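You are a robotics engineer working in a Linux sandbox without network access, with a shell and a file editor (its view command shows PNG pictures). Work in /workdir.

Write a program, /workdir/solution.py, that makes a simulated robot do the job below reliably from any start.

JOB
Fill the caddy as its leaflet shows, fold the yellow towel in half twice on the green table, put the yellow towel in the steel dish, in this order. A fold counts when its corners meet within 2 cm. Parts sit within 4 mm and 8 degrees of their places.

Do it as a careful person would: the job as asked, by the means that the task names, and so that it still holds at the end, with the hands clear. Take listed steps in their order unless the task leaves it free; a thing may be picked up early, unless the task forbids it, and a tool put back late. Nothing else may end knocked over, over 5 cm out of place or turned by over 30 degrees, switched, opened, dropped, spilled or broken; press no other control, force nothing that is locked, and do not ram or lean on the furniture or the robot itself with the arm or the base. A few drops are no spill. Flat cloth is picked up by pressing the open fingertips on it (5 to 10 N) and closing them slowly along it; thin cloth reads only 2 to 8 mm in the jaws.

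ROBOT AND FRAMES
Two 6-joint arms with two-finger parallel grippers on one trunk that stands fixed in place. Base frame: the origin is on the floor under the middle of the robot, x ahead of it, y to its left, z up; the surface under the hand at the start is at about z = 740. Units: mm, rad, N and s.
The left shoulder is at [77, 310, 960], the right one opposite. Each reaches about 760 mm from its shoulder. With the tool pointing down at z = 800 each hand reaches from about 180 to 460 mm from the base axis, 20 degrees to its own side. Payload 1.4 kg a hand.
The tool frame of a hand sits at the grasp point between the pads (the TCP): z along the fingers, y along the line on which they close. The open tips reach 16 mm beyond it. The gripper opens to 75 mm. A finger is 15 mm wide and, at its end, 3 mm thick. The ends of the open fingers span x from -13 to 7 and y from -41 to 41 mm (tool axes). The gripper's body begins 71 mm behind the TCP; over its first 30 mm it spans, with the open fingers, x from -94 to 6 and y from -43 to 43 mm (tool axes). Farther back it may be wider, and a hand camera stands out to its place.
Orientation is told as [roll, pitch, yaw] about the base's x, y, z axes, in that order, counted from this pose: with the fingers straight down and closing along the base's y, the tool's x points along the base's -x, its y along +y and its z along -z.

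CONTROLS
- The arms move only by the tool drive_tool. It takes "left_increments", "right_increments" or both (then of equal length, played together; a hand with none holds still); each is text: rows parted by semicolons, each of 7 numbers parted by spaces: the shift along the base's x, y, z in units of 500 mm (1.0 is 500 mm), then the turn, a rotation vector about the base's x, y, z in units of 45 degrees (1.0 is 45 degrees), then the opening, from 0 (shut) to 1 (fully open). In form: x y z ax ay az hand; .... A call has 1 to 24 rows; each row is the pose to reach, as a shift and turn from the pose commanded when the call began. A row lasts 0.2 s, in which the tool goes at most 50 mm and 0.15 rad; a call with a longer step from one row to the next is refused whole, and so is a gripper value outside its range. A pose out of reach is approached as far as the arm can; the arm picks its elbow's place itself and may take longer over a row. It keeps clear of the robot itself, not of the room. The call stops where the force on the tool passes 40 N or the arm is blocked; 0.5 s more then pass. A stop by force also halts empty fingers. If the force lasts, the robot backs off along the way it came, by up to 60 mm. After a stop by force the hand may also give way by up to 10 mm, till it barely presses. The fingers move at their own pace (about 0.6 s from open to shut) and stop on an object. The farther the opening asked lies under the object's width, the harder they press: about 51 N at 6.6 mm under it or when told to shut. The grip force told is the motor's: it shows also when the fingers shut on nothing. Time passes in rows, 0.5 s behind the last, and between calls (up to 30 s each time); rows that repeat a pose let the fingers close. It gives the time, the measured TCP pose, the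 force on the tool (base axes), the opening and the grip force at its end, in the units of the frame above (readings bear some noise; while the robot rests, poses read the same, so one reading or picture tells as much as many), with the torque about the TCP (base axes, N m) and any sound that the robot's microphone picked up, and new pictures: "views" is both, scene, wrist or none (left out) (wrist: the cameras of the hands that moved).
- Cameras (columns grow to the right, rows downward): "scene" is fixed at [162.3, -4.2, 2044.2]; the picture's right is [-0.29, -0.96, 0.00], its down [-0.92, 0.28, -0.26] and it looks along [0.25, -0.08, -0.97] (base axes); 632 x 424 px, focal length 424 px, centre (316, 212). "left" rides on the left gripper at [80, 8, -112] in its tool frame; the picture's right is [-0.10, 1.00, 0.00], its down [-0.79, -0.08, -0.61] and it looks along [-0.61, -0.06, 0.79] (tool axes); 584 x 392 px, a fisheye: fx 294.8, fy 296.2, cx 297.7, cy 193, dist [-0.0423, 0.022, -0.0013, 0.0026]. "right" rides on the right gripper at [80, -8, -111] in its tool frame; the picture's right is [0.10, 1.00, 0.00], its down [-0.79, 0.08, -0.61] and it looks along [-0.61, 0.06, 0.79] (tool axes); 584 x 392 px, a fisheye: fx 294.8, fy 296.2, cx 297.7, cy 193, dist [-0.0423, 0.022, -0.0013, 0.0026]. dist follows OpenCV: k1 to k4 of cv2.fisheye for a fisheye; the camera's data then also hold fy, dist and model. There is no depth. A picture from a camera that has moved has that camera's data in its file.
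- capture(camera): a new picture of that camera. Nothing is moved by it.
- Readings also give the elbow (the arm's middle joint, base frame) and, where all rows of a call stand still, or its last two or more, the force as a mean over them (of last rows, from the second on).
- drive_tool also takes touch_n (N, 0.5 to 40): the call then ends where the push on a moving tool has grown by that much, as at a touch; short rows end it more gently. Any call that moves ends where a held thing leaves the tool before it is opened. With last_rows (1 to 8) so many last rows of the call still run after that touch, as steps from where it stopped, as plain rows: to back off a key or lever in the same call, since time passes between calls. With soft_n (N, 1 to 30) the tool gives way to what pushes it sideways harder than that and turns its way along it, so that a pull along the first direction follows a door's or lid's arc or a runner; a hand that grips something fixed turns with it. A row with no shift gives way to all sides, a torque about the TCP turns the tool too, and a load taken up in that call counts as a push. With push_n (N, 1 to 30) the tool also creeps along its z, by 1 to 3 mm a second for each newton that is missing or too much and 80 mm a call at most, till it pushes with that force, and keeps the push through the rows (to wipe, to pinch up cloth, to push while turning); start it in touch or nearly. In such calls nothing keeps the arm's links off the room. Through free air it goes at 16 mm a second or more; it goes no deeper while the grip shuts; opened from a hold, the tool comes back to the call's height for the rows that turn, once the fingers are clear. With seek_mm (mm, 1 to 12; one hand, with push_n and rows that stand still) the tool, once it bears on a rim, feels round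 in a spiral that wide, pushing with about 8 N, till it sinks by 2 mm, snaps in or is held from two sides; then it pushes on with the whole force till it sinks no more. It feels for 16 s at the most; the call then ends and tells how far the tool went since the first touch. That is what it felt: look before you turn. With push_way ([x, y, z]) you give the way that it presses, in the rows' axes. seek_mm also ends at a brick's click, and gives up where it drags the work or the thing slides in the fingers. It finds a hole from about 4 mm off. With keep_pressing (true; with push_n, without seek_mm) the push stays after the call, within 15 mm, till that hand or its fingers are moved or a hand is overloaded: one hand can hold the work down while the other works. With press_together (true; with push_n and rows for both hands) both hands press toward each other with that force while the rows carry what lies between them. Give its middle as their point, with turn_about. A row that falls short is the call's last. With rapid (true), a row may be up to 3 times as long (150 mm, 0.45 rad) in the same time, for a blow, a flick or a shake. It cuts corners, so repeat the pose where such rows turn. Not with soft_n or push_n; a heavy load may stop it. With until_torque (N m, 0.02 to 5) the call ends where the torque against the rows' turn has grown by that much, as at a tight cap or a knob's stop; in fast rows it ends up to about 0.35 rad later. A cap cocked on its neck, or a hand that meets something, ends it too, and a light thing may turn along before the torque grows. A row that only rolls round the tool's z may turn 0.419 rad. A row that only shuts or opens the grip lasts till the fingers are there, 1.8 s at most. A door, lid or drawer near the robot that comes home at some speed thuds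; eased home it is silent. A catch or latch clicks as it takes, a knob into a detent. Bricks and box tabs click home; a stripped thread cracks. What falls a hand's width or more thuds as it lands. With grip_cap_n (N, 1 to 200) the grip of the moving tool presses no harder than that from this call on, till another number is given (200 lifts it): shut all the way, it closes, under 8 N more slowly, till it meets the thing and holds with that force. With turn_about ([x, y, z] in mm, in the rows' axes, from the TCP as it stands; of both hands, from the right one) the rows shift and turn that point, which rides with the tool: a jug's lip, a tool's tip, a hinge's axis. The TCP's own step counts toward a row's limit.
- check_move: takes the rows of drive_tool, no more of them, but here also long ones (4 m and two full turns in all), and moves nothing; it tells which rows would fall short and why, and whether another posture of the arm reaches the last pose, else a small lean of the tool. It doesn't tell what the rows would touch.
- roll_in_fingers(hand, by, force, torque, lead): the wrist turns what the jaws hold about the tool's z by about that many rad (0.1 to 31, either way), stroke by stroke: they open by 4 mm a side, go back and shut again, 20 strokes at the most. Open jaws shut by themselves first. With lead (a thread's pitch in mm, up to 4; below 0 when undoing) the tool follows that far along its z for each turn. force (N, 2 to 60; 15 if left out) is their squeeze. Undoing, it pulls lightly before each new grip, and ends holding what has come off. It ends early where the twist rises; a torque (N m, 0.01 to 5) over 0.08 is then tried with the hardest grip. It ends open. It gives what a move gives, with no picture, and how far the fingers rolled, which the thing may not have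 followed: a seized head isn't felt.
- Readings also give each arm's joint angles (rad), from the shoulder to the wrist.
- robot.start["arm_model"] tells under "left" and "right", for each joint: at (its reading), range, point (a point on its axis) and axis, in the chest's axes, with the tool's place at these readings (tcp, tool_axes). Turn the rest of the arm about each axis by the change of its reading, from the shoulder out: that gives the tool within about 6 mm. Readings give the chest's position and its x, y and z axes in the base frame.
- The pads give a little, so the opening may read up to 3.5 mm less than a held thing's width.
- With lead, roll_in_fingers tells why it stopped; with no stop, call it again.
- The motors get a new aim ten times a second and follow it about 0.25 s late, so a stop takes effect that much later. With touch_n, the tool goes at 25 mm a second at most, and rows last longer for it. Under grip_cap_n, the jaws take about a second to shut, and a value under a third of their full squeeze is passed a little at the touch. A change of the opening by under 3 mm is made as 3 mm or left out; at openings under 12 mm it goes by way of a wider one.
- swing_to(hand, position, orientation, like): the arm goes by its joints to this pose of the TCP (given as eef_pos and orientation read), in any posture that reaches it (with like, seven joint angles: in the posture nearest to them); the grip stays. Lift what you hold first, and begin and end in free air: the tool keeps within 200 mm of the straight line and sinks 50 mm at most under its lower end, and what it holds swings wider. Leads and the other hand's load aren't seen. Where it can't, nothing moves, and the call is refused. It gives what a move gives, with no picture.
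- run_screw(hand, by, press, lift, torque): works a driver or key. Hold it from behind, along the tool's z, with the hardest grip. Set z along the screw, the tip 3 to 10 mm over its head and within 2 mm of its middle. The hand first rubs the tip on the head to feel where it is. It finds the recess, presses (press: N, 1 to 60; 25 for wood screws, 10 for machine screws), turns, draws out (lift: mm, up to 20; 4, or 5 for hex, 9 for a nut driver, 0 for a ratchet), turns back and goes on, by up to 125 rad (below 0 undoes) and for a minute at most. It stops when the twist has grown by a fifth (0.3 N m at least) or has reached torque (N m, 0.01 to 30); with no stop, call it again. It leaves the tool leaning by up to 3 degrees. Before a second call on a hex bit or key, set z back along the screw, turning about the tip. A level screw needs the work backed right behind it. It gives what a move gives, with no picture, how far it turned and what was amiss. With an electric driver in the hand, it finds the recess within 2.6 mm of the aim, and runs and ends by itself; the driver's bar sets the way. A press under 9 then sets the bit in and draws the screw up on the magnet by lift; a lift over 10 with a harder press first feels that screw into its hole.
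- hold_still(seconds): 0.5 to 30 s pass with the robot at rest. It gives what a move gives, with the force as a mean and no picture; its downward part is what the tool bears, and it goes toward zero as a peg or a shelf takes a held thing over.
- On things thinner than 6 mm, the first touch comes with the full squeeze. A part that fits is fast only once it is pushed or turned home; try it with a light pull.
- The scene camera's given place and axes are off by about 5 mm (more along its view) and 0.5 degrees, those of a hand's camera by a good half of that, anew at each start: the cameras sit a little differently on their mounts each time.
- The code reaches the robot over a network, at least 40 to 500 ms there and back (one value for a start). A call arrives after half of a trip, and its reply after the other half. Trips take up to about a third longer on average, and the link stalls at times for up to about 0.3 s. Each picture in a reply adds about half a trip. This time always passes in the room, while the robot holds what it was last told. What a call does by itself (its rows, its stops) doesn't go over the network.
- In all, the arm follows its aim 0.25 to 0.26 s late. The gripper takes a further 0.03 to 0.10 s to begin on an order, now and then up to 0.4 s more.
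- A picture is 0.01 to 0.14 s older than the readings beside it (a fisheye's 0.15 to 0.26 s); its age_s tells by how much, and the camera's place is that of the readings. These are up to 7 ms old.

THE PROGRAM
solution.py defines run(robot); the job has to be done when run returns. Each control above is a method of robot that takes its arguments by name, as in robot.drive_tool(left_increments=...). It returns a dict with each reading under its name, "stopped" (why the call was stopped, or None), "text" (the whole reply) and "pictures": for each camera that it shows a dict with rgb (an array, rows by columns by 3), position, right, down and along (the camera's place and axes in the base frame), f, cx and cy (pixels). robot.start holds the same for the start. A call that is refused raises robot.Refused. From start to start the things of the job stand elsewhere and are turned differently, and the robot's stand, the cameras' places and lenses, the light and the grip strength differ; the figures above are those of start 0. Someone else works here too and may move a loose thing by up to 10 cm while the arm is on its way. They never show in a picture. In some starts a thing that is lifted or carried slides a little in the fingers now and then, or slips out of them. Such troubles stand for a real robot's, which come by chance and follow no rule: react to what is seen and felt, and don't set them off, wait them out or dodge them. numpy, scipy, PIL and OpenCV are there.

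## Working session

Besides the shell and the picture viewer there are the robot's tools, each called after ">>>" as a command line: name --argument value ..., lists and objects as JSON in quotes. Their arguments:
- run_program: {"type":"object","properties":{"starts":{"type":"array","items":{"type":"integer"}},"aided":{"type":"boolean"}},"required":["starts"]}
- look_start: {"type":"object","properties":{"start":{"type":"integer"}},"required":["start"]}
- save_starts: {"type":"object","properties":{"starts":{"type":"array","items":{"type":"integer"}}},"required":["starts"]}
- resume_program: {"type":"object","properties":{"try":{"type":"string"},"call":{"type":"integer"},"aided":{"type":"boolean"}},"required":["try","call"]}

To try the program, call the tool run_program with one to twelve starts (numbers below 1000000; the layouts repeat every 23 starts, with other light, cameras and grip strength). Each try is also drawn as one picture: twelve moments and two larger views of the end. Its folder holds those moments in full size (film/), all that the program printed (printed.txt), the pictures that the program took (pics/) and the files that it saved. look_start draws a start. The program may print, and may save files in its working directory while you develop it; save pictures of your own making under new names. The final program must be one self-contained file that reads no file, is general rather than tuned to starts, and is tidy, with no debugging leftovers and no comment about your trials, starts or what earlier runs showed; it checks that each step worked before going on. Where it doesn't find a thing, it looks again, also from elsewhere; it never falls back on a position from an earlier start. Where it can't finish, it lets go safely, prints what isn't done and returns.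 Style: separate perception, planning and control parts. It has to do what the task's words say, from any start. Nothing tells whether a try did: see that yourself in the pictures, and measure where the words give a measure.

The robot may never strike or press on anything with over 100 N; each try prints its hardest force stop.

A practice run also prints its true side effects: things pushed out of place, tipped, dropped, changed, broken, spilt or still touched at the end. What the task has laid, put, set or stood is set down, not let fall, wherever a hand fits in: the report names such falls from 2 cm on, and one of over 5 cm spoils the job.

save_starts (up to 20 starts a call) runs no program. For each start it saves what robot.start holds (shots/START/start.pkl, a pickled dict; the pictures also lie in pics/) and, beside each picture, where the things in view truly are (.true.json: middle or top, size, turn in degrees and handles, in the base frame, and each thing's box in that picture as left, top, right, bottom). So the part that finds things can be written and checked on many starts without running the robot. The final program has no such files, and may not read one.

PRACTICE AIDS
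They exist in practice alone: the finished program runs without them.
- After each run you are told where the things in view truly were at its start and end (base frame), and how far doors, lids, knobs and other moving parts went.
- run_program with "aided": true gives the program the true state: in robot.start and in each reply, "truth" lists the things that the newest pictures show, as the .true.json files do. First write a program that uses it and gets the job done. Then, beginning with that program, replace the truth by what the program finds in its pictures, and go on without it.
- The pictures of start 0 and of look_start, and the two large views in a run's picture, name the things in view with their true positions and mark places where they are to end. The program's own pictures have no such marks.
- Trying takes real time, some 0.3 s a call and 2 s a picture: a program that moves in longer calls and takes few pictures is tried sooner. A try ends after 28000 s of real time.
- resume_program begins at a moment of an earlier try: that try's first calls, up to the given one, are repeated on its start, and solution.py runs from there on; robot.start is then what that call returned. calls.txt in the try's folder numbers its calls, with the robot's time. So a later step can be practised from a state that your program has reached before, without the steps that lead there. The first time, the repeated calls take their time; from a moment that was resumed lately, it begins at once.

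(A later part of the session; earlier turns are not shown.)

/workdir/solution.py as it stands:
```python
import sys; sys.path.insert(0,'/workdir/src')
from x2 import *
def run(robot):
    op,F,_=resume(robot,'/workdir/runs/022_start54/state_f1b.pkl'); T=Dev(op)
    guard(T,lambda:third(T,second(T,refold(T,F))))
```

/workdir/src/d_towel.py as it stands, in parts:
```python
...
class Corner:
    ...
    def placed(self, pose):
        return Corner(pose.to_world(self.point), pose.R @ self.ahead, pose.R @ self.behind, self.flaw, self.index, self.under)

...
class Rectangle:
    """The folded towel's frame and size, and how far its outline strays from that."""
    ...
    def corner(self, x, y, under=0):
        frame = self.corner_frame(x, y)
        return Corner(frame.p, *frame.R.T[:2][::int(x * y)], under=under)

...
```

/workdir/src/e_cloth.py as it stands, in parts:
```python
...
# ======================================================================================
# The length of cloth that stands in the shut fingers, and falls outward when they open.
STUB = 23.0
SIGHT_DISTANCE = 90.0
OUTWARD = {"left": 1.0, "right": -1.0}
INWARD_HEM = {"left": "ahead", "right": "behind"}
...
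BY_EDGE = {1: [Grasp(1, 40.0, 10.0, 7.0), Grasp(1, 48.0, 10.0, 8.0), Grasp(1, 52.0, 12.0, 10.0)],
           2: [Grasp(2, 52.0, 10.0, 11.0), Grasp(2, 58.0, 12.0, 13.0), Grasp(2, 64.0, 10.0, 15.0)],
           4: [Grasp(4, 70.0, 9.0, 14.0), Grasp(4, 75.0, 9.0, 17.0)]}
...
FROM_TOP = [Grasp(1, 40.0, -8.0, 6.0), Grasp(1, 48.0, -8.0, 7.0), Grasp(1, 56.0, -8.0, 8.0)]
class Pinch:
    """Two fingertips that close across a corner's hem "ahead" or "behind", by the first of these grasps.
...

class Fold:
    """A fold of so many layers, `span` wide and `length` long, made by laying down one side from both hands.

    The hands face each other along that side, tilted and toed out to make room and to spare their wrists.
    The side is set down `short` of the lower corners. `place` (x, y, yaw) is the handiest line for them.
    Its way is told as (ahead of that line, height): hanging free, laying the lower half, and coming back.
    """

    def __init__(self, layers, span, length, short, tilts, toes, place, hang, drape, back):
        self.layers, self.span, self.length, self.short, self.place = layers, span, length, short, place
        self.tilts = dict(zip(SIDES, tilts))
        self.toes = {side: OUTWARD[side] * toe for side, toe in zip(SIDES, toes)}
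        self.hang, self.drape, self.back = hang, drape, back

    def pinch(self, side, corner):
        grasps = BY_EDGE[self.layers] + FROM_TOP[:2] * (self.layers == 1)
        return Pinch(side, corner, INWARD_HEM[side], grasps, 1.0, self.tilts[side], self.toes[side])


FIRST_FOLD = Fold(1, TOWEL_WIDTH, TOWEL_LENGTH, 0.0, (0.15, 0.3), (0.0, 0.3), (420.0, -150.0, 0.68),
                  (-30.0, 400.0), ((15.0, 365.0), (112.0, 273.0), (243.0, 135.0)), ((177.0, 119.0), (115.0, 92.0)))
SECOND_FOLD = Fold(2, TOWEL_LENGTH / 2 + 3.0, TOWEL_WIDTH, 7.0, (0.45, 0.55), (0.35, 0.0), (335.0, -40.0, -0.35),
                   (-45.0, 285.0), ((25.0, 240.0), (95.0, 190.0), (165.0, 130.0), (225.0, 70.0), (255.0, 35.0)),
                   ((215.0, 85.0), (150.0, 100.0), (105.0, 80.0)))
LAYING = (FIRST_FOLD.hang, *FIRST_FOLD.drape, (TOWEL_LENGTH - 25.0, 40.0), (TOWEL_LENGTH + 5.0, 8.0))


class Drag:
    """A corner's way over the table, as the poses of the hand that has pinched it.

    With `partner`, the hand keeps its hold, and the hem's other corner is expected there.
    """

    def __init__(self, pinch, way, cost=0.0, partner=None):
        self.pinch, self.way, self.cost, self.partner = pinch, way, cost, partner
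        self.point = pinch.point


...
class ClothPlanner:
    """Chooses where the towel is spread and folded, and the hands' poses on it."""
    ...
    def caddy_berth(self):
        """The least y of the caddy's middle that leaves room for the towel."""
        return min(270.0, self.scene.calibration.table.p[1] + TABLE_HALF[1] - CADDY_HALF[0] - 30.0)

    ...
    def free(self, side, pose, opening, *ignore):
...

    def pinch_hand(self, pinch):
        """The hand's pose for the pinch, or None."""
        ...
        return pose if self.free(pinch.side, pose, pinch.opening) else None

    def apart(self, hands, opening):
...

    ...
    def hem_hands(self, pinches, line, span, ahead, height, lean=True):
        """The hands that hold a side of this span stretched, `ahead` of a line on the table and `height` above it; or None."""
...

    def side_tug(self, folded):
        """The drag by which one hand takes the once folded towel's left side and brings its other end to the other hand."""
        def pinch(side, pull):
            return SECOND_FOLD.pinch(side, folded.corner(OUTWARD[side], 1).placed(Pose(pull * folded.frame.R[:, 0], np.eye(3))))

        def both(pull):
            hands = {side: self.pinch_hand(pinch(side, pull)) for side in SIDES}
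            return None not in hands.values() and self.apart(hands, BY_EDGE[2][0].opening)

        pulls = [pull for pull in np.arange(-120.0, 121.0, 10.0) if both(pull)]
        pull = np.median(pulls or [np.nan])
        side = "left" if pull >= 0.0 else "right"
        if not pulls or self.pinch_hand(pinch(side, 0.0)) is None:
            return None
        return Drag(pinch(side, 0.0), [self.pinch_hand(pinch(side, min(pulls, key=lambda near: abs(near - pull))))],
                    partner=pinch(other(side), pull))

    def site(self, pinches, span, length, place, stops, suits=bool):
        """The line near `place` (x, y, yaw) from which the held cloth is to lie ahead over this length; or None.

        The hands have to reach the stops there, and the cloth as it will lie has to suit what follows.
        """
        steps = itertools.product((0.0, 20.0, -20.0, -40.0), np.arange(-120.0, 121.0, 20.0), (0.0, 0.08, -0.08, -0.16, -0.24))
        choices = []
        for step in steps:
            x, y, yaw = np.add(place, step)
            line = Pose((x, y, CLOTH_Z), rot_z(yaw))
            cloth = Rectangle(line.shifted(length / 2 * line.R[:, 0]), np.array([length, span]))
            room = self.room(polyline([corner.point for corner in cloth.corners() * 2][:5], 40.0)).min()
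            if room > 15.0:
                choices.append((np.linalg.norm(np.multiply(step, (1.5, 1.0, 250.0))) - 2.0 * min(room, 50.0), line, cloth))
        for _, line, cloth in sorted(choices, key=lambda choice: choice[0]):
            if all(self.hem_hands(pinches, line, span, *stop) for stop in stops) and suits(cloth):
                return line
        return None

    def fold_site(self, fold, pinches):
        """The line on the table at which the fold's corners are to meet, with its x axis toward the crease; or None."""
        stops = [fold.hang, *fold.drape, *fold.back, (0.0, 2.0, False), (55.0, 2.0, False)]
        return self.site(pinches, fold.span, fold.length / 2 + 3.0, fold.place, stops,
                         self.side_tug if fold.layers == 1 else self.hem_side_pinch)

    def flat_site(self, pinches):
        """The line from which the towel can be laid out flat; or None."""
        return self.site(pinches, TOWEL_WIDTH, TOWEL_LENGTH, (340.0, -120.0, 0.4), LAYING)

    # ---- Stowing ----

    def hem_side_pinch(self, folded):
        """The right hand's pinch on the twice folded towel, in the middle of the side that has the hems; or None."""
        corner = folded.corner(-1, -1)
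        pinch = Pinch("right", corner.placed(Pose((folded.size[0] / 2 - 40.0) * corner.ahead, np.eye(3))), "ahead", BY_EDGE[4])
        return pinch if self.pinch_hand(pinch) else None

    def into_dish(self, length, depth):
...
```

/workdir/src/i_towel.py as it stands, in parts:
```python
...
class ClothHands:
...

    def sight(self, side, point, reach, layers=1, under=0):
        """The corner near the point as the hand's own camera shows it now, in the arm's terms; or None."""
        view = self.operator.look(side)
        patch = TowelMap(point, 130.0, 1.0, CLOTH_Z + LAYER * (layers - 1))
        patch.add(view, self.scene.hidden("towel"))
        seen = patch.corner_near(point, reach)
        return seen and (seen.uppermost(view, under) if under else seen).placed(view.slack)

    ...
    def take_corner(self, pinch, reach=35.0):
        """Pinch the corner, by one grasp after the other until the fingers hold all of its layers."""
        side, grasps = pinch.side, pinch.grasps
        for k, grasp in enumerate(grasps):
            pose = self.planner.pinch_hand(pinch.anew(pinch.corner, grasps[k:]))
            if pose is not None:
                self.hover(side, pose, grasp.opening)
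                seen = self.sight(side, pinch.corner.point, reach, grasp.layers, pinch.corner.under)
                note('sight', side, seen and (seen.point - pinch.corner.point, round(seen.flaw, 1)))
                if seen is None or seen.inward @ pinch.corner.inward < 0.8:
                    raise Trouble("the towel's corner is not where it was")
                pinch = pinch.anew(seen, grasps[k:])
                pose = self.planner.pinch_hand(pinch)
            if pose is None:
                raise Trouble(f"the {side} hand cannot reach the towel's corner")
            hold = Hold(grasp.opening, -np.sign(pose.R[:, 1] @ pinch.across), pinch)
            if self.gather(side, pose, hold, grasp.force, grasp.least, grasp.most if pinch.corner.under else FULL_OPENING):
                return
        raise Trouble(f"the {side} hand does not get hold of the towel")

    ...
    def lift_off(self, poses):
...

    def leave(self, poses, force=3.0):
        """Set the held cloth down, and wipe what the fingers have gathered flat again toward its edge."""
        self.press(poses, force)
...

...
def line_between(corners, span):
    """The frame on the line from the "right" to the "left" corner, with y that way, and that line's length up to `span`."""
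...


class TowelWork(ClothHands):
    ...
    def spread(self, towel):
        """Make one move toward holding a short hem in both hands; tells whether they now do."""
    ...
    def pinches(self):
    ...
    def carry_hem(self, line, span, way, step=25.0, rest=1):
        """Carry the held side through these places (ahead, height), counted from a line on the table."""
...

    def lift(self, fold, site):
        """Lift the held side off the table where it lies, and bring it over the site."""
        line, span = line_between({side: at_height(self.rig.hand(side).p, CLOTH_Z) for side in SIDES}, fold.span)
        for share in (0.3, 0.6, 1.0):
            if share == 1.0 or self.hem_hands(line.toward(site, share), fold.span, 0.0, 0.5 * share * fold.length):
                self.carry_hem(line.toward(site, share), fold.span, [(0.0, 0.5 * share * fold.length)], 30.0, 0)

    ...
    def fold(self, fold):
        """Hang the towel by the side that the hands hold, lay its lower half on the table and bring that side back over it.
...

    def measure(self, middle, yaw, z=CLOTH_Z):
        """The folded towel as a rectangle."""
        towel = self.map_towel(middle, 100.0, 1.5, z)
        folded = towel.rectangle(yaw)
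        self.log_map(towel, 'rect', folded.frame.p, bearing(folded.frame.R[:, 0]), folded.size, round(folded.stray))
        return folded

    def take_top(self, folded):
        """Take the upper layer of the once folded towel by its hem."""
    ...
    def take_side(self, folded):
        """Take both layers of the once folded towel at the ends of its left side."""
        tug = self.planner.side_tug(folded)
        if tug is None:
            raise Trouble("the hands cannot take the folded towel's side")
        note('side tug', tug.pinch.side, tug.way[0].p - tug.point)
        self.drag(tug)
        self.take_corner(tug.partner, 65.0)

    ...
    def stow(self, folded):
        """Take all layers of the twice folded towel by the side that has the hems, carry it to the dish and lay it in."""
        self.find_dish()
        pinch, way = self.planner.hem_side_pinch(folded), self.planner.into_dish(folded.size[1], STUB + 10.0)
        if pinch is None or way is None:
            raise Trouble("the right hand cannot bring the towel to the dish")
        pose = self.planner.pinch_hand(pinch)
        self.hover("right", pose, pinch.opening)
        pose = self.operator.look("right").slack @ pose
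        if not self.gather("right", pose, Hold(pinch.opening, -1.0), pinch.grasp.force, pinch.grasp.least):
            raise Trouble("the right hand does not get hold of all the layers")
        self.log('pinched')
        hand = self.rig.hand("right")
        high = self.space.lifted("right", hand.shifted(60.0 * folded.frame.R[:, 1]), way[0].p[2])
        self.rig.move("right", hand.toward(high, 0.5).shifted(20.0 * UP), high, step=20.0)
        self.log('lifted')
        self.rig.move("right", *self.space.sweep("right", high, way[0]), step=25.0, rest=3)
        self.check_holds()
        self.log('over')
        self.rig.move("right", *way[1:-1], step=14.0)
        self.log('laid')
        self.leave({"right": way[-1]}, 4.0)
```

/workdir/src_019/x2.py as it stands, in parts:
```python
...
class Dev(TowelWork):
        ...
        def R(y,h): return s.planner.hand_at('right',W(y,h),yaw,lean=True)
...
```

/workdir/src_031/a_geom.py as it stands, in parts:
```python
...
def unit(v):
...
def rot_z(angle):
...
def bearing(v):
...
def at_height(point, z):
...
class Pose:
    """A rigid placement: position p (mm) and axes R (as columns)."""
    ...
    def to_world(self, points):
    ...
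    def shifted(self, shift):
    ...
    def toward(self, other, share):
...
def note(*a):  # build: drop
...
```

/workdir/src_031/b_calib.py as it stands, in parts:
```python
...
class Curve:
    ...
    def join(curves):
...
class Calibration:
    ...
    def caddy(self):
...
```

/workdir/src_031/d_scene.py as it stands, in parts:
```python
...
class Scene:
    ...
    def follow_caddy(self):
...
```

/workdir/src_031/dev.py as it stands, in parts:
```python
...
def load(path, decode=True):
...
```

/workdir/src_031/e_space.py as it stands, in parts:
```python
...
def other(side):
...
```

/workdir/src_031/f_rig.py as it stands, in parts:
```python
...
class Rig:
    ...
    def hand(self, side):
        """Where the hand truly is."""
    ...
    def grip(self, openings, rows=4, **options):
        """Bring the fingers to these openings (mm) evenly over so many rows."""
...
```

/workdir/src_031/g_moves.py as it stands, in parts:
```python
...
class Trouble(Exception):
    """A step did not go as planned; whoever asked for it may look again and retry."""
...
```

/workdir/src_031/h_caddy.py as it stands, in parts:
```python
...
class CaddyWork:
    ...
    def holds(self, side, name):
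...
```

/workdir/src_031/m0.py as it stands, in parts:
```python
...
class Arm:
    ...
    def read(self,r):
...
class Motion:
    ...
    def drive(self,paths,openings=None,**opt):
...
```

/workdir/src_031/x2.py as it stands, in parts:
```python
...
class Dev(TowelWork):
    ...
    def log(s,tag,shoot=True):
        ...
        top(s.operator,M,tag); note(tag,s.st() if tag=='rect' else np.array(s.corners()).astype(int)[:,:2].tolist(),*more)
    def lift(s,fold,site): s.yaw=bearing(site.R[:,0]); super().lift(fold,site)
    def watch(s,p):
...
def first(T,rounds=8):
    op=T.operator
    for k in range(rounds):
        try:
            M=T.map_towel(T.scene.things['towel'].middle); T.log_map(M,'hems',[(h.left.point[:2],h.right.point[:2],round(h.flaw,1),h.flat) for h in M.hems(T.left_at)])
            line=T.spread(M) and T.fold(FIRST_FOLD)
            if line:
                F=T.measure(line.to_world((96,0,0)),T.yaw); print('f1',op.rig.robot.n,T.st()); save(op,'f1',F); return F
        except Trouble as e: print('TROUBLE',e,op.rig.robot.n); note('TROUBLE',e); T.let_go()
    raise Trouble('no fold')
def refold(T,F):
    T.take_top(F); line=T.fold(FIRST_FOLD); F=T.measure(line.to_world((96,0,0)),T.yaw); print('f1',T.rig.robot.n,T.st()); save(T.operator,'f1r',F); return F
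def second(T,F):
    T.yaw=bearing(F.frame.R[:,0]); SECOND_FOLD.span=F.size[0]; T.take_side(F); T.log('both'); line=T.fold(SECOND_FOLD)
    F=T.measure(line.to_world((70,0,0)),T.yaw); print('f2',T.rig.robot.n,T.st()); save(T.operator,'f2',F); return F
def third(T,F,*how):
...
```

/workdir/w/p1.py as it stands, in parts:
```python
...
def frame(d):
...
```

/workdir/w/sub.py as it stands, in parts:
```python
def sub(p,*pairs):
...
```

>>> resume_program --try "022_start54" --call 333 --aided true

```text
start 54: the program ran to its end; ended at 712 s after 88 calls; force stops 0; side effects: face towel is still touched; picture: runs/040_start54/film.png
truly, at the start (base frame, mm): wooden caddy middle [250.0, 231.0, 752.0], turned -95.0 degrees; lather bowl middle [384.0, 204.0, 761.0], turned -94.0 degrees; lather brush middle [252.0, 383.0, 785.0], turned -72.0 degrees; wax stick middle [560.0, 437.0, 768.0], turned -12.0 degrees; aftershave flask middle [431.0, 91.0, 785.0], turned -108.0 degrees; talc shaker middle [447.0, 218.0, 777.0], turned -97.0 degrees; beard oil middle [537.0, 152.0, 772.0], turned -37.0 degrees; soap cake middle [513.0, 29.0, 753.0], turned 155.0 degrees; bowl lid middle [487.0, 307.0, 753.0], turned 87.0 degrees; yellow towel middle [402.0, -67.0, 758.0], its own corners [[403.0, 20.0, 743.0], [307.0, -121.0, 749.0], [417.0, -231.0, 743.0], [489.0, -41.0, 743.0]], 35% lying open; green table top [510.0, -100.0, 740.0], turned -90.0 degrees; steel dish top [345.0, -485.0, 744.0], turned -90.0 degrees; caddy leaflet middle [725.0, 228.0, 873.0], turned -95.0 degrees; steel dish middle [345.0, -485.0, 755.0], turned -90.0 degrees
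truly, at the end (base frame, mm): wooden caddy middle [280.0, 257.0, 752.0], turned -90.0 degrees; lather bowl middle [267.0, 324.0, 768.0], turned -72.0 degrees; lather brush middle [301.0, 261.0, 792.0], turned -166.0 degrees; wax stick middle [251.0, 262.0, 775.0], turned -70.0 degrees; aftershave flask middle [299.0, 214.0, 792.0], turned -115.0 degrees; talc shaker middle [265.0, 170.0, 784.0], turned -118.0 degrees; beard oil middle [247.0, 217.0, 779.0], turned -90.0 degrees; bowl lid middle [268.0, 323.0, 796.0], turned 91.0 degrees; yellow towel middle [441.0, -62.0, 760.0], its own corners [[386.0, -144.0, 802.0], [386.0, -144.0, 804.0], [358.0, -143.0, 744.0], [317.0, -86.0, 748.0]], 30% lying open; green table top [510.0, -100.0, 740.0], turned -90.0 degrees; steel dish top [345.0, -485.0, 744.0], turned -90.0 degrees; steel dish middle [345.0, -485.0, 755.0], turned -90.0 degrees; caddy leaflet middle [725.0, 228.0, 873.0], turned -95.0 degrees
f1 383 pairs [321,-7,743][3,-5,6] [469,-242,743][6,6,9]
TROUBLE the hands cannot carry the towel there 421 four 2301[358,-143,744] [-58,39,4] [27,9,58] [27,9,60] max 90
```

```bash
cd /workdir; sed -n '13,$p' runs/040_start54/dbg.txt | cut -c1-220; python w/pics.py 040_start54 384 442 4 0.75 lr
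```

```text
368 lower right (array([ 462.6, -246.4,  743.2]), 0.6, array([7.1, 7.1, 0. ]))
368 before pairs [322,-9,743][48,-15,34] [472,-242,743][40,-4,34]  tips [ 493. -201.  778.] [368.  -3. 778.]
376 left pairs [321,-7,743][3,-5,6] [469,-242,743][6,6,9]  tips
383 rect pairs [321,-7,743][3,-5,6] [469,-242,743][6,6,9] [471.5 -75.2 743. ] 0.57 [201.9 282.6] 3
383 saved f1r
383 side tug left [28.6 23.9 19.8]
388 sight left (array([-8.8, -7.1,  6.2]), 1.1)
393 pinch left 52.0 11.0 tilt 26.59 width 7.0
397 sight right (array([ 0.2, 32.7,  6.3]), 2.9)
402 pinch right 52.0 11.0 tilt 32.09 width 7.0
405 both pairs [365,20,763][1,0,2] [451,-201,743][7,4,9]  tips [485.  80. 761.] [370.  19. 761.]
405 site [335. -40. 743.] -0.35
408 widths [7.0, 5.1]
412 hang four 3201[286,-93,762] [11,-19,22] [-11,-13,268] [-11,-13,270] max 24  tips [ 315.   38. 1027.] [ 269.  -94. 1028.]
416 apex pairs [549,-203,785][1,1,2] [358,-143,743][-58,39,6]  tips [594. -66. 782.] [ 548. -198.  783.]
420 lower left (array([408.2,  56.4, 748.8]), 0.9, array([ 4.5, -8.9, -0. ]))
421 lower right (array([309. , -94.7, 749. ]), 1.2, array([ 8.4,  5.4, -0. ]))
421 near four 2301[358,-143,744] [-58,39,4] [27,9,58] [27,9,60] max 90  tips [432.  -5. 798.] [ 385. -137.  800.]
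421 TROUBLE the hands cannot carry the towel there
10
```

View /workdir/w/a.png

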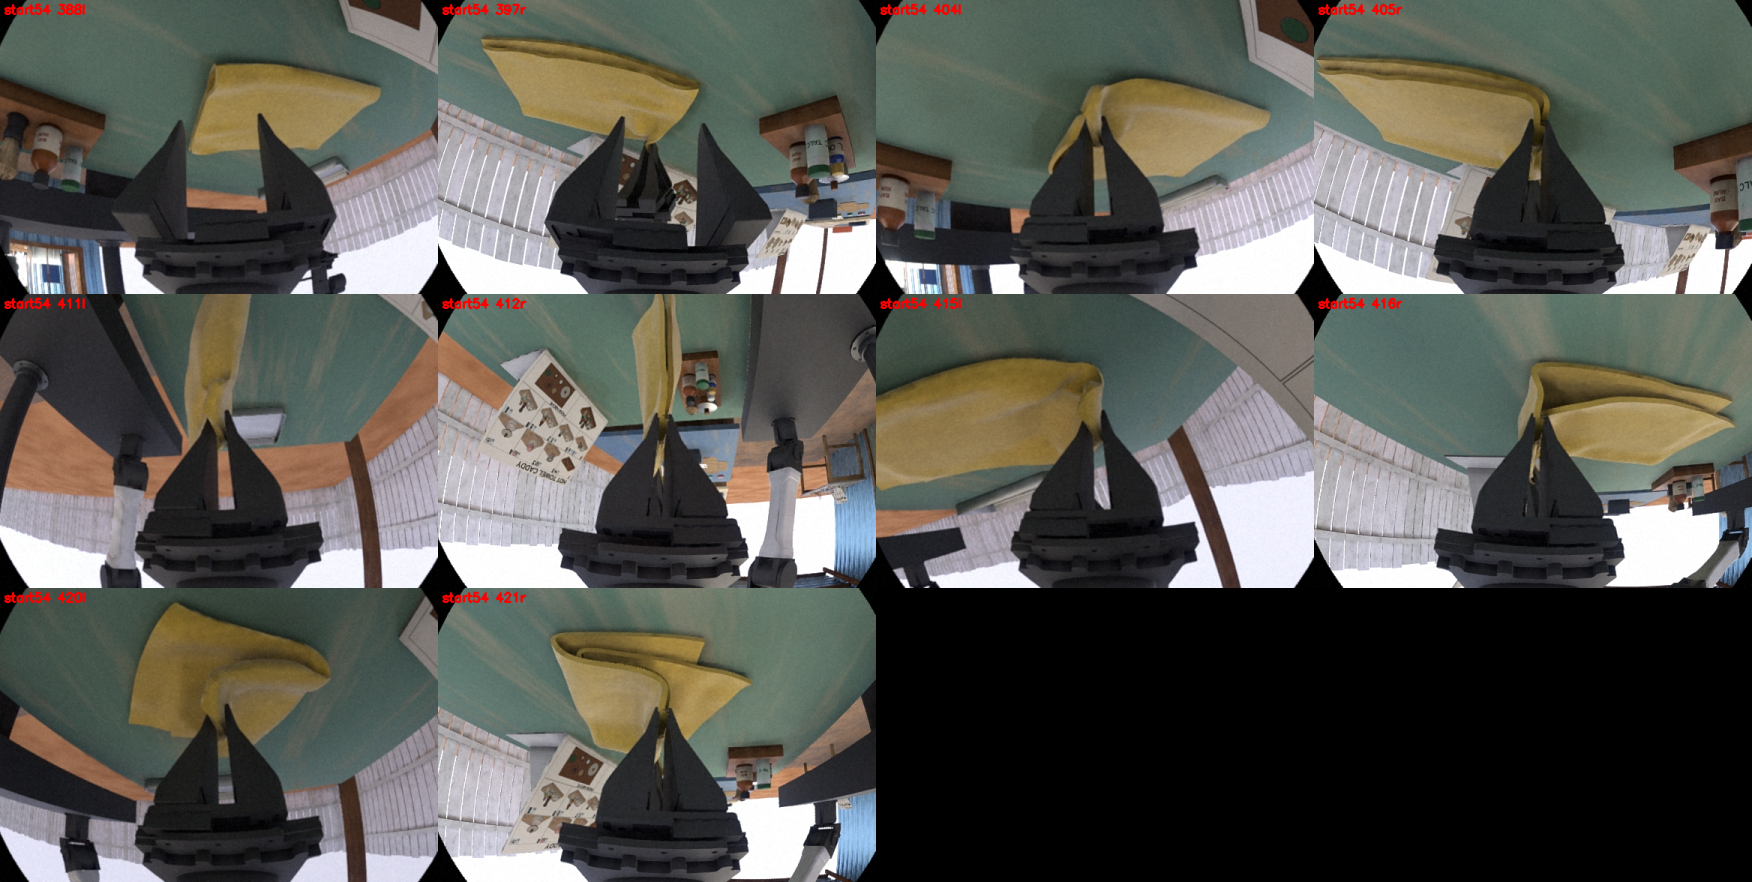

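```bash
cd /tmp/rp; cat > /workdir/w/q3.py <<'E'
import sys; sys.path.insert(0,'/workdir/src')
from x2 import *
op,n,truth,F=pickle.load(open('/workdir/runs/036_start54/state_f1r.pkl','rb')); P=ClothPlanner(op.space)
for k in list(op.scene.things):
    if k not in('dish',): op.scene.things.pop(k)
for m in (1,-1):
  far='left' if m>0 else 'right'
  G1=Fold(1,278.,385.,0.,(.15,.3)[::m],(0,.3)[::m],None,FIRST_FOLD.hang,FIRST_FOLD.drape,FIRST_FOLD.back)
  G=Fold(2,212.,278.,7.,(.4,.5)[::m],(.35,0)[::m],None,0,0,0)
  for yaw in (.5,.65,.8,.95):
    print('m',m,'yaw',yaw*m)
    for x in (320,350,380,410):
      row=[]
      for y in ((-200,-160,-120,-80,-40) if m>0 else (-120,-80,-40,0,40)):
        line=Pose((x,y,CLOTH_Z),rot_z(yaw*m)); f=Rectangle(line.shifted(99*line.R[:,0]),np.array([198.,282.]))
        pin={k:G1.pinch(k,f.corner(-1,OUTWARD[k])) for k in SIDES}
        s=''.join('.' if P.hem_hands(pin,line,278.,*st) else 'x' for st in [(10,2,False),G1.hang,*G1.drape])
        pin={k:G.pinch(k,f.corner(OUTWARD[k]*m,m)) for k in SIDES}
        L=Pose(f.frame.to_world((0,-m*141,0)),rot_z(m*(yaw-math.pi/2)))
        s+=' '+''.join('.' if P.pinch_hand(pin[k]) else k[0] for k in SIDES)+' '
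        s+=''.join('.' if P.hem_hands(pin,L,212.,*st) else 'x' for st in [(-255,15),(-170,100),(-60,50)])
        h=P.hem_hands(pin,L,212.,-15,12); s+=' %5.2f'%math.asin(h[far].R[2,1]) if h else '   -  '
        row.append(s)
      print(x,' | '.join(row))
E
time python /workdir/w/q3.py
```

```text
m 1 yaw 0.5
320 ..... .r x..  0.84 | ..... .r x..  0.70 | ..... .r x..  0.55 | ..... .r x..  0.45 | ..... .r x..  0.35
350 ..... .r x..  0.94 | ..... .r x..  0.80 | ..... .r x..  0.65 | ..... .r x..  0.55 | ..... .r x..  0.50
380 ..... .. ...   -   | ..... .. ...  0.95 | ..... .. ...  0.80 | ..... .. x..  0.70 | ..... l. x..  0.60
410 ..... .. ...   -   | ..... .. ...   -   | ..... .. ...  0.95 | ..... .. x..  0.80 | ..... l. xx.  0.69
m 1 yaw 0.65
320 xx... .r x..  0.68 | x.... .r x..  0.54 | x.... .r x..  0.44 | x.... .r x..  0.35 | x.... .r x..  0.30
350 .x... .r x..  0.78 | ..... .r x..  0.64 | ..... .r x..  0.55 | ..... .r x..  0.45 | ..... .r x..  0.40
380 .x... .. ...  0.93 | ..... .. ...  0.79 | ..... .. ...  0.65 | ..... .. ...  0.55 | ..... .. ...  0.50
410 .x... .. ...   -   | ..... .. ...  0.94 | ..... .. ...  0.80 | ..... .. ...  0.70 | ..... .. ...  0.60
m 1 yaw 0.8
320 xxx.. .r x..  0.51 | xx... .r x..  0.43 | x.... .r x..  0.34 | x.... .r x..  0.24 | x.... .r x..  0.20
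350 .xx.. .r x..  0.61 | .x... .r x..  0.53 | ..... .r x..  0.44 | ..... .r x..  0.34 | ..... .r x..  0.30
380 .xx.. .. ...  0.71 | .x... .. ...  0.63 | ..... .. ...  0.54 | ..... .r ...  0.44 | ..... .r ...  0.40
410 .xx.. .. ...  0.90 | .x... .. ...  0.77 | ..... .. ...  0.64 | ..... .. ...  0.59 | ..... .. ...  0.50
m 1 yaw 0.95
320 xxx.. .r x..  0.35 | xxx.. .r x..  0.27 | xx... .r x..  0.19 | x.... .r x..  0.14 | x.... .r x..  0.05
350 xxx.. .r x..  0.45 | xxx.. .r x..  0.37 | xx... .r x..  0.28 | x.... .r x..  0.24 | x.... .r x..  0.15
380 .xxx. .. ...  0.54 | .xx.. .. ...  0.46 | .x... .. ...  0.38 | ..... .. ...  0.34 | ..... .r ...  0.29
410 xxxx. .. ...  0.68 | .xx.. .. ...  0.56 | .x... .. ...  0.52 | ..... .. ...  0.44 | ..... .. ...  0.39
m -1 yaw -0.5
320 ..... lr xxx -0.10 | ..... lr xx. -0.15 | ..... lr xx. -0.20 | ..... l. x.. -0.25 | ..... l. x.. -0.35
350 ..... lr xxx -0.19 | ..... lr xx. -0.24 | ..... lr xx. -0.29 | ..... l. x.. -0.35 | ..... l. x.. -0.45
380 ..... lr xxx -0.91 | ..... .r xxx -0.34 | ..... .r xx. -0.39 | ..... .r x.. -0.49 | ..... .. x.. -0.55
410 ....x lr xxx   -   | ..... .r xx. -0.43 | ..... .r xx. -0.48 | ..... .r x.. -0.59 | ..... .. x.. -0.64
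m -1 yaw -0.65
320 x.... lr xx. -0.05 | x.... lr xx. -0.05 | x.... l. x.. -0.15 | x.... l. x.. -0.20 | x.... l. x.. -0.25
350 ..... lr xx. -0.15 | ..... lr xx. -0.20 | ..... l. x.. -0.25 | ..... l. x.. -0.30 | ..... l. x.. -0.35
380 ..... .r xx. -0.24 | ..... .r xx. -0.29 | ..... .. x.. -0.35 | ..... .. ... -0.40 | ..... .. ... -0.45
410 ....x .r xx. -0.34 | ..... .r xx. -0.39 | ..... .. x.. -0.45 | ..... .. ... -0.50 | ..... .. ... -0.60
m -1 yaw -0.8
320 x.... lr xx.  0.00 | x.... l. x..  0.00 | x.... l. x.. -0.05 | x.... l. x.. -0.10 | x.... l. x.. -0.15
350 x.... lr xx. -0.05 | x.... l. x.. -0.10 | x.... l. x.. -0.15 | x.... l. x.. -0.20 | x.... l. x.. -0.25
380 x...x .r xx. -0.20 | ..... .. x.. -0.20 | ..... .. ... -0.25 | ..... .. ... -0.30 | ..... .. ... -0.35
410 x...x .r xx. -0.30 | x...x .. x.. -0.35 | x.... .. ... -0.35 | ..... .. ... -0.40 | ..... .. ... -0.50
m -1 yaw -0.95
320 x.... l. x..  0.00 | x.... l. x..  0.00 | x.... l. x..  0.00 | x.... l. x..  0.00 | x.... l. x.. -0.05
350 x...x l. x..  0.00 | x.... l. x..  0.00 | x.... l. x.. -0.05 | x.... l. x.. -0.10 | x.... l. x.. -0.15
380 x...x .. x.. -0.10 | x...x .. ... -0.15 | ..... .. ... -0.15 | ..... .. ... -0.20 | x.... .. ... -0.24
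410 x...x .. x.. -0.20 | x...x .. ... -0.25 | x...x .. ... -0.25 | ..... .. ... -0.30 | ..... .. ... -0.34
real	0m9.566s
user	0m9.401s
sys	0m0.136s
```

```bash
cd /workdir; cat runs/030_start54/solution.py | head -40; cat runs/030_start54/dbg.txt | cut -c1-250 | head -50
```

```text
import sys; sys.path.insert(0,'/workdir/src')
from x2 import *
def trial(T,side,corner,opening,out,dz,force,inset=24.,tilt=.1,hem='ahead'):
    rig=T.rig
    def pose_for(c):
        along,inward=(c.ahead,c.behind) if hem=='ahead' else (c.behind,c.ahead); inward=unit(inward-(inward@along)*along)
        p=at_height(c.point+inset*along+(opening/2-out)*inward,TABLE_Z+dz/2+(0 if out>0 else 5)); L=T.planner.hand_at(side,p,bearing(along),tilt,45.)
        R=L.R; R=rot(math.asin(dz/opening)*np.cross(inward,UP))@R
        return tip_pose(p,R),inward
    P,inward=pose_for(corner); T.hover(side,P,opening); seen=T.sight(side,corner.point,60.,2)
    if seen is None: note('unseen'); return corner
    P,inward=pose_for(seen); edge=-np.sign(P.R[:,1]@inward); c0=T.st()
    T.press({side:P},force); H=rig.hand(side); note('pressed z in/out',*[H.to_world((0,-edge*k*opening/2,19))[2]-740 for k in (1,-1)],rig.arms[side].force); rig.picture(side)
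    shift=T.wipe({side:opening*.5},{side:-edge*.9})[side]; rig.picture(side)
    shift=shift+T.wipe({side:0.},{side:-edge*.7})[side]
    rig.move(side,P.shifted(.6*shift+35*UP),step=12.); rig.picture(side)
    c=np.array(T.corners()); t=rig.hand(side).to_world(19*UP); k=np.argsort(np.linalg.norm(c-t,axis=1))[:2]; Q=np.array([np.cross(inward,UP),inward,UP])
    note('TRIAL',opening,out,dz,force,'width',rig.arms[side].width,'corners rel tips',{int(i):(Q@(c[i]-t)).round() for i in sorted(k)},c0)
    T.holds[side]=Hold(opening-max(out,0),edge); T.leave({side:tip_pose(at_height(t,TABLE_Z+6),T.planner.hand_at(side,at_height(t,TABLE_Z+6),bearing(Q[0]*np.sign(Q[0]@-P.R[:,0])),tilt,45.).R)},3.)
    return seen
def run(robot):
    op,F,_=resume(robot,'/workdir/runs/022_start54/state_f1b.pkl'); T=Dev(op); op.park('left'); c=F.corner(-1,-1)
    for v in ((60,10,5,14),(60,10,9,10),(45,10,6,12),(70,10,3,16)):
        c=trial(T,'right',c,*v)
    T.hover('right',T.planner.pinch_hand(Pinch('right',c,'ahead',2,1.,.1)),60); T.log('end')
339 pressed z in/out 2.48 -1.69 [-0.2 -1.1 12. ]
348 TRIAL 60 10 5 14 width 5.0 corners rel tips {2: array([1., 4., 8.]), 3: array([-11.,   4.,   3.])} pairs [317,89,743][6,-3,7] [312,-184,743][15,-5,6]
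360 pressed z in/out 5.74 -1.44 [-0.3 -0.7  9.5]
369 TRIAL 60 10 9 10 width 7.0 corners rel tips {2: array([3., 3., 7.]), 3: array([-12.,   3.,   1.])} pairs [313,80,743][2,-11,7] [306,-187,743][15,-4,4]
381 pressed z in/out 3.22 -1.71 [-1.3  0.7 10.6]
390 TRIAL 45 10 6 12 width 6.6 corners rel tips {2: array([4., 4., 7.]), 3: array([-12.,   4.,  -1.])} pairs [309,74,743][0,-15,7] [302,-193,743][14,-7,1]
401 pressed z in/out 2.24 -0.06 [-0.8 -1.1 14.5]
410 TRIAL 70 10 3 16 width 7.7 corners rel tips {2: array([-2.,  5.,  2.]), 3: array([-18.,   3.,   8.])} pairs [307,70,743][-1,-16,7] [300,-192,743][12,-9,1]
420 end pairs [305,65,743][-2,-18,7] [309,-215,743][-15,15,0]  tips
```

```bash
cd /workdir; cp -r src src_040; python - <<'E'
import sys; sys.path.insert(0,'/workdir/w')
from sub import sub
s=open('/workdir/src/e_cloth.py').read()
a=s.index('class Fold:'); b=s.index('class Drag:')
s=s[:a]+'''class Fold:
    """A fold of so many layers, `span` wide and `length` long, made by bringing one side over in both hands.

    The hands face each other along that side, tilted and toed out to make room and to spare their wrists.
    Places are told as (ahead, height) from the line on which the corners meet, with the left hand to its left.
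    The crease lies ahead of that line (sense 1) or behind it (-1); `stub` of the cloth falls beyond the fingers.
    """

    def __init__(self, layers, span, length, sense, stub, tilts, toes, over):
        self.layers, self.span, self.length, self.sense, self.stub, self.over = layers, span, length, sense, stub, over
        self.tilts = dict(zip(SIDES, tilts))
        self.toes = {side: OUTWARD[side] * toe for side, toe in zip(SIDES, toes)}

    def pinch(self, side, corner):
        grasps = BY_EDGE[self.layers] + FROM_TOP[:2] * (self.layers == 1)
        return Pinch(side, corner, INWARD_HEM[side], grasps, 1.0, self.tilts[side], self.toes[side])


FIRST_FOLD = Fold(1, TOWEL_WIDTH, TOWEL_LENGTH, 1.0, 23.0, (0.15, 0.3), (0.0, 0.3), ((177.0, 119.0), (115.0, 92.0)))
SECOND_FOLD = Fold(2, TOWEL_LENGTH / 2 + 7.0, TOWEL_WIDTH, -1.0, 18.0, (0.5, 0.42), (0.0, 0.35),
                   ((-235.0, 55.0), (-185.0, 90.0), (-125.0, 90.0)))
# The hem's way while the towel hangs free and is laid on the table, in part or all of it.
HANG, DRAPE = (-30.0, 400.0), ((15.0, 365.0), (112.0, 273.0), (243.0, 135.0))
LAYING = (*DRAPE, (TOWEL_LENGTH - 25.0, 40.0), (TOWEL_LENGTH + 5.0, 8.0))


'''+s[b:]
a=s.index('    def side_tug'); b=s.index('    def site(')
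s=s[:a]+'''    def side_tug(self, folded):
        """The drag by which one hand takes the once folded towel's right side and brings its other end to the other hand."""
        def pinch(side, pull):
            return SECOND_FOLD.pinch(side, folded.corner(-OUTWARD[side], -1).placed(Pose(pull * folded.frame.R[:, 0], np.eye(3))))

        def both(pull):
            hands = {side: self.pinch_hand(pinch(side, pull)) for side in SIDES}
            return None not in hands.values() and self.apart(hands, BY_EDGE[2][0].opening)

        for margin, pull in itertools.product((12.0, 0.0), sorted(np.arange(-100.0, 101.0, 10.0), key=abs)):
            side = "right" if pull >= 0.0 else "left"
            if all(map(both, {pull - margin, pull, pull + margin})) and self.pinch_hand(pinch(side, 0.0)):
                return Drag(pinch(side, 0.0), [self.pinch_hand(pinch(side, pull))], abs(pull), pinch(other(side), pull))
        return None

'''+s[b:]
a=s.index('    def fold_site'); b=s.index('    # ---- Stowing')
s=s[:a]+'''    def fold_site(self, pinches):
        """The line on the table at which the first fold's corners are to meet; or None."""
        def suits(folded):
            tug = self.side_tug(folded)
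            return tug is not None and tug.cost < 35.0

        stops = [HANG, *DRAPE, *FIRST_FOLD.over, (0.0, 2.0, False), (55.0, 2.0, False)]
        return self.site(pinches, TOWEL_LENGTH / 2 + 7.0, (400.0, -30.0, -0.75), stops, suits)

    def flat_site(self, pinches):
        """The line from which the towel can be laid out flat; or None."""
        return self.site(pinches, TOWEL_LENGTH, (330.0, -70.0, 0.0), (HANG, *LAYING))

'''+s[b:]
open('/workdir/src/e_cloth.py','w').write(s)
sub('e_cloth.py',"def site(self, pinches, span, length, place, stops, suits=bool):","def site(self, pinches, length, place, stops, suits=bool):",
"np.array([length, span]))","np.array([length, TOWEL_WIDTH]))","self.hem_hands(pinches, line, span, *stop) for stop in stops) and suits","self.hem_hands(pinches, line, TOWEL_WIDTH, *stop) for stop in stops) and suits",
"(0.0, 20.0, -20.0, -40.0), np.arange(-120.0, 121.0, 20.0), (0.0, 0.08, -0.08, -0.16, -0.24))","(0.0, 20.0, -20.0, -40.0), np.arange(-120.0, 121.0, 20.0), (0.0, 0.1, -0.1, 0.2, -0.2))",
"# The length of cloth that stands in the shut fingers, and falls outward when they open.\nSTUB = 23.0\n","")
s=open('/workdir/src/i_towel.py').read()
a=s.index('    def lift(self, fold, site):'); b=s.index('    def measure(')
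s=s[:a]+'''    def held_line(self, fold):
        return line_between({side: at_height(self.rig.hand(side).p, CLOTH_Z) for side in SIDES}, fold.span)[0]

    def lift(self, site):
        """Lift the held hem off the table where it lies, and bring it over the site."""
        line = self.held_line(FIRST_FOLD)
        for share in (0.3, 0.6, 1.0):
            stop = (0.0, 0.6 * share * TOWEL_LENGTH)
            if share == 1.0 or self.hem_hands(line.toward(site, share), TOWEL_WIDTH, *stop):
                self.carry_hem(line.toward(site, share), TOWEL_WIDTH, [stop], 30.0, 0)

    def hang(self, site, shake):
        self.carry_hem(site, TOWEL_WIDTH, [HANG], 35.0, 6)
        if shake:
            beats = [site.R @ beat for beat in [(30.0, 0.0, 0.0), (-20.0, 0.0, -55.0)] * 4 + [(0.0, 0.0, 0.0)] * 6]
            self.rig.drive({side: [self.rig.arms[side].aim.shifted(beat) for beat in beats] for side in SIDES}, rapid=True)
        self.log('hang')

    def lay_out(self):
        """Lay the hanging towel out away from the robot, which leaves its other hem free."""
        site = self.planner.flat_site(self.pinches())
        if site is None:
            raise Trouble("there is no room to lay the towel out")
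        self.hang(site, True)
        self.carry_hem(site, TOWEL_WIDTH, LAYING)
        self.holds = {}
        self.rig.grip({side: 50.0 for side in SIDES}, 4)
        self.lift_off({side: self.rig.hand(side) for side in SIDES})
        self.scene.things["towel"].middle = site.to_world((TOWEL_LENGTH / 2, 0.0, 0.0))

    def lower_corners(self, fold, line, reach):
        """The square corners near this line's ends, each as its own hand sees it."""
        found = {}
        for side in SIDES:
            seen = self.sight(side, line.to_world((0.0, OUTWARD[side] * fold.span / 2, 0.0)), reach)
            note('lower', side, seen and (seen.point, round(seen.flaw, 1), line.R.T @ seen.inward * 10))
            if seen is not None and seen.flaw < 3.0 and seen.inward @ line.R @ unit((fold.sense, -OUTWARD[side], 0.0)) > 0.85:
                found[side] = seen.point
        return found

    def bring_over(self, fold, line):
        """Bring the held side over the half that lies on the table; gives the lower corners near this line, or None."""
        self.carry_hem(line, fold.span, fold.over, 22.0, 0)
        corners = {}
        for shift in (0.0, -40.0):
            self.carry_hem(line, fold.span, [(fold.sense * (80.0 + shift), 55.0)], 22.0)
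            corners.update(self.lower_corners(fold, line.shifted(fold.sense * (shift + 10.0) * line.R[:, 0]), 65.0))
            if len(corners) == 2:
                break
        self.log('near', False)
        if len(corners) == 2 and abs(np.linalg.norm(corners["left"] - corners["right"]) - fold.span) < 12.0 * fold.layers:
            return corners
        return None

    def lay_over(self, fold, corners):
        """Set the held side down on the lower corners; gives the line between those."""
        self.carry_hem(*line_between(corners, fold.span), [(fold.sense * (fold.stub + 25.0), 30.0 + LAYER * fold.layers)], 15.0)
        corners.update(self.lower_corners(fold, line_between(corners, fold.span)[0], 15.0))
        line, span = line_between(corners, fold.span)
        hands = self.hem_hands(line, span, fold.sense * fold.stub, 2 * LAYER * fold.layers - 4.0, fold.layers > 1)
        if hands is None:
            raise Trouble("the hands cannot set the towel down")
        self.log('before', False)
        for hold in self.holds.values():
            hold.edge *= fold.sense
        self.leave(hands, 1.0 + fold.layers)
        self.log('left')
        return line

    def fold_once(self):
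        """Hang the towel by the hem that the hands hold, lay its lower half on the table and bring that hem back over it.

        Gives the line on which the corners meet; or None, if the towel could only be laid out flatter.
        """
        site = self.planner.fold_site(self.pinches())
        if site is None:
            raise Trouble("there is no room to fold the towel")
        note('site', site.p, bearing(site.R[:, 0]))
        self.lift(site)
        sound = all(hold.pinch.corner.flaw < 1.8 and self.rig.arms[side].width < 6.5 for side, hold in self.holds.items())
        note('widths', [self.rig.arms[side].width for side in SIDES])
        for attempt in range(2 * sound):
            self.hang(site, attempt > 0)
            self.carry_hem(site, TOWEL_WIDTH, DRAPE)
            corners = self.bring_over(FIRST_FOLD, site)
            if corners is not None:
                return self.lay_over(FIRST_FOLD, corners)
        return self.lay_out()

    def fold_again(self):
        """Turn the held side of the once folded towel over onto its other side; gives the line on which the corners meet."""
        line = self.held_line(SECOND_FOLD)
        corners = self.bring_over(SECOND_FOLD, line.shifted((TOWEL_WIDTH - 25.0) * line.R[:, 0]))
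        if corners is None:
            raise Trouble("the towel's lower half does not lie straight")
        return self.lay_over(SECOND_FOLD, corners)

'''+s[b:]
open('/workdir/src/i_towel.py','w').write(s)
sub('i_towel.py',"def sight(self, side, point, reach, layers=1, under=0):","def sight(self, side, point, reach, under=0):","CLOTH_Z + LAYER * (layers - 1))","CLOTH_Z)",
"reach, grasp.layers, pinch.corner.under)","reach, pinch.corner.under)","at the ends of its left side","at the ends of its right side","STUB + 10.0","33.0")
sub('x2.py',"def lift(s,fold,site): s.yaw=bearing(site.R[:,0]); super().lift(fold,site)","def lift(s,site): s.yaw=bearing(site.R[:,0]); super().lift(site)",
"T.spread(M) and T.fold(FIRST_FOLD)","T.spread(M) and T.fold_once()","T.take_top(F); line=T.fold(FIRST_FOLD)","T.take_top(F); line=T.fold_once()",
"T.yaw=bearing(F.frame.R[:,0]); SECOND_FOLD.span=F.size[0]; T.take_side(F); T.log('both'); line=T.fold(SECOND_FOLD)","T.yaw=bearing(F.frame.R[:,0])+math.pi/2; T.take_side(F); T.log('both'); line=T.fold_again()",
"line.to_world((70,0,0))","line.to_world((-70,0,0))")
E
cat > w/fake.py <<'E'
"""offline smoke test of sites"""
import sys,os,glob,time; sys.path.insert(0,'/workdir/w'); sys.path.insert(0,'/workdir/src'); os.chdir('/tmp/rp')
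from x2 import *
np.set_printoptions(precision=0,suppress=True,linewidth=200); seen=set()
R0=Rectangle(Pose((0,0,0),np.eye(3)),np.array([200.,278.]))
for r in sorted(glob.glob('/workdir/runs/0[12][289]*/state_caddy.pkl'),reverse=True):
    n=int(r.split('start')[1].split('/')[0])
    if n%23 in seen: continue
    seen.add(n%23); op=pickle.load(open(r,'rb'))[0]; C=ClothPlanner(op.space); y=C.caddy_berth(); cal=op.calibration
    if y>cal.caddy.p[1]: cal.state[cal.CADDY][1]=y; op.scene.follow_caddy()
    pin=lambda f:{s:f.pinch(s,R0.corner(-1,OUTWARD[s])) for s in SIDES}
    t=time.time(); S=[C.fold_site(pin(FIRST_FOLD)),C.flat_site(pin(FIRST_FOLD))]; more=''
    if S[0]:
        f=Rectangle(S[0].shifted(100*S[0].R[:,0]),np.array([200.,280.])); tug=C.side_tug(f); L=Pose(f.frame.to_world((tug.cost,140,0)),f.frame.R@rot_z(math.pi/2))
        h=C.hem_hands(pin(SECOND_FOLD),L,200.,-18,20); more=tug.cost,h and [round(math.asin(h[s].R[2,1]),2) for s in SIDES],''.join('.' if C.hem_hands(pin(SECOND_FOLD),L,200.,*st) else 'x' for st in SECOND_FOLD.over)
    print(n,n%23,'caddy',cal.caddy.p[:2],'dish',op.scene.things['dish'].pose.p[:2],*[s and (*s.p[:2].astype(int).tolist(),round(bearing(s.R[:,0]),2)) for s in S],more,'%.0fs'%(time.time()-t))
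E
cd /tmp/rp; timeout 500 python /workdir/w/fake.py | cut -c1-170
```

```text
57 11 caddy [330. 325.] dish [ 429. -437.] (400, -10, -0.75) (330, -90, -0.1) (np.float64(20.0), [0.0, -0.4], '...') 0s
56 10 caddy [287. 270.] dish [ 392. -486.] (400, -10, -0.75) (290, -110, -0.2) (np.float64(0.0), [0.0, -0.4], '...') 1s
55 9 caddy [245. 270.] dish [ 288. -541.] None None  3s
54 8 caddy [274. 270.] dish [ 340. -492.] (400, -10, -0.65) None (np.float64(30.0), [0.0, -0.5], 'x.x') 6s
53 7 caddy [309. 258.] dish [ 386. -585.] (380, -10, -0.75) (290, -150, 0.1) (np.float64(10.0), [0.0, -0.35], '...') 1s
52 6 caddy [276. 270.] dish [ 348. -490.] (400, 10, -0.75) (290, -150, 0.0) (np.float64(0.0), [0.0, -0.4], '...') 4s
51 5 caddy [374. 257.] dish [ 381. -587.] (380, -10, -0.75) None (np.float64(10.0), [0.0, -0.3], '...') 1s
50 4 caddy [277. 270.] dish [ 391. -529.] (380, -30, -0.75) None (np.float64(0.0), [0.0, -0.3], '...') 1s
49 3 caddy [273. 209.] dish [ 298. -639.] None None  1s
48 2 caddy [289. 376.] dish [ 387. -394.] (400, 10, -0.75) (310, -70, -0.1) (np.float64(0.0), [0.0, -0.4], '...') 0s
47 1 caddy [308. 257.] dish [ 382. -588.] (380, 30, -0.65) None (np.float64(0.0), [0.0, -0.4], '...') 4s
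46 0 caddy [340. 270.] dish [ 450. -531.] (400, -10, -0.75) (290, -70, 0.0) (np.float64(0.0), [0.0, -0.4], '...') 1s
45 22 caddy [292. 270.] dish [ 387. -536.] (400, -10, -0.75) (290, -90, 0.1) (np.float64(0.0), [0.0, -0.4], '...') 0s
44 21 caddy [286. 270.] dish [ 385. -536.] (400, -10, -0.75) (290, -190, 0.0) (np.float64(20.0), [0.0, -0.45], 'x..') 3s
43 20 caddy [273. 270.] dish [ 389. -528.] (380, -10, -0.75) None (np.float64(0.0), [0.0, -0.35], '...') 1s
41 18 caddy [354. 282.] dish [ 401. -431.] (400, -10, -0.75) (290, -90, -0.1) (np.float64(0.0), [0.0, -0.4], '...') 1s
40 17 caddy [379. 211.] dish [ 392. -638.] (400, -10, -0.85) None (np.float64(0.0), None, '...') 0s
39 16 caddy [345. 297.] dish [ 432. -443.] (380, -10, -0.65) (310, -130, -0.1) (np.float64(10.0), [0.0, -0.4], '...') 1s
36 13 caddy [291. 270.] dish [ 350. -531.] None None  7s
35 12 caddy [308. 223.] dish [ 418. -626.] (400, -10, -0.75) (290, -190, 0.2) (np.float64(0.0), [0.0, -0.4], '...') 1s
```

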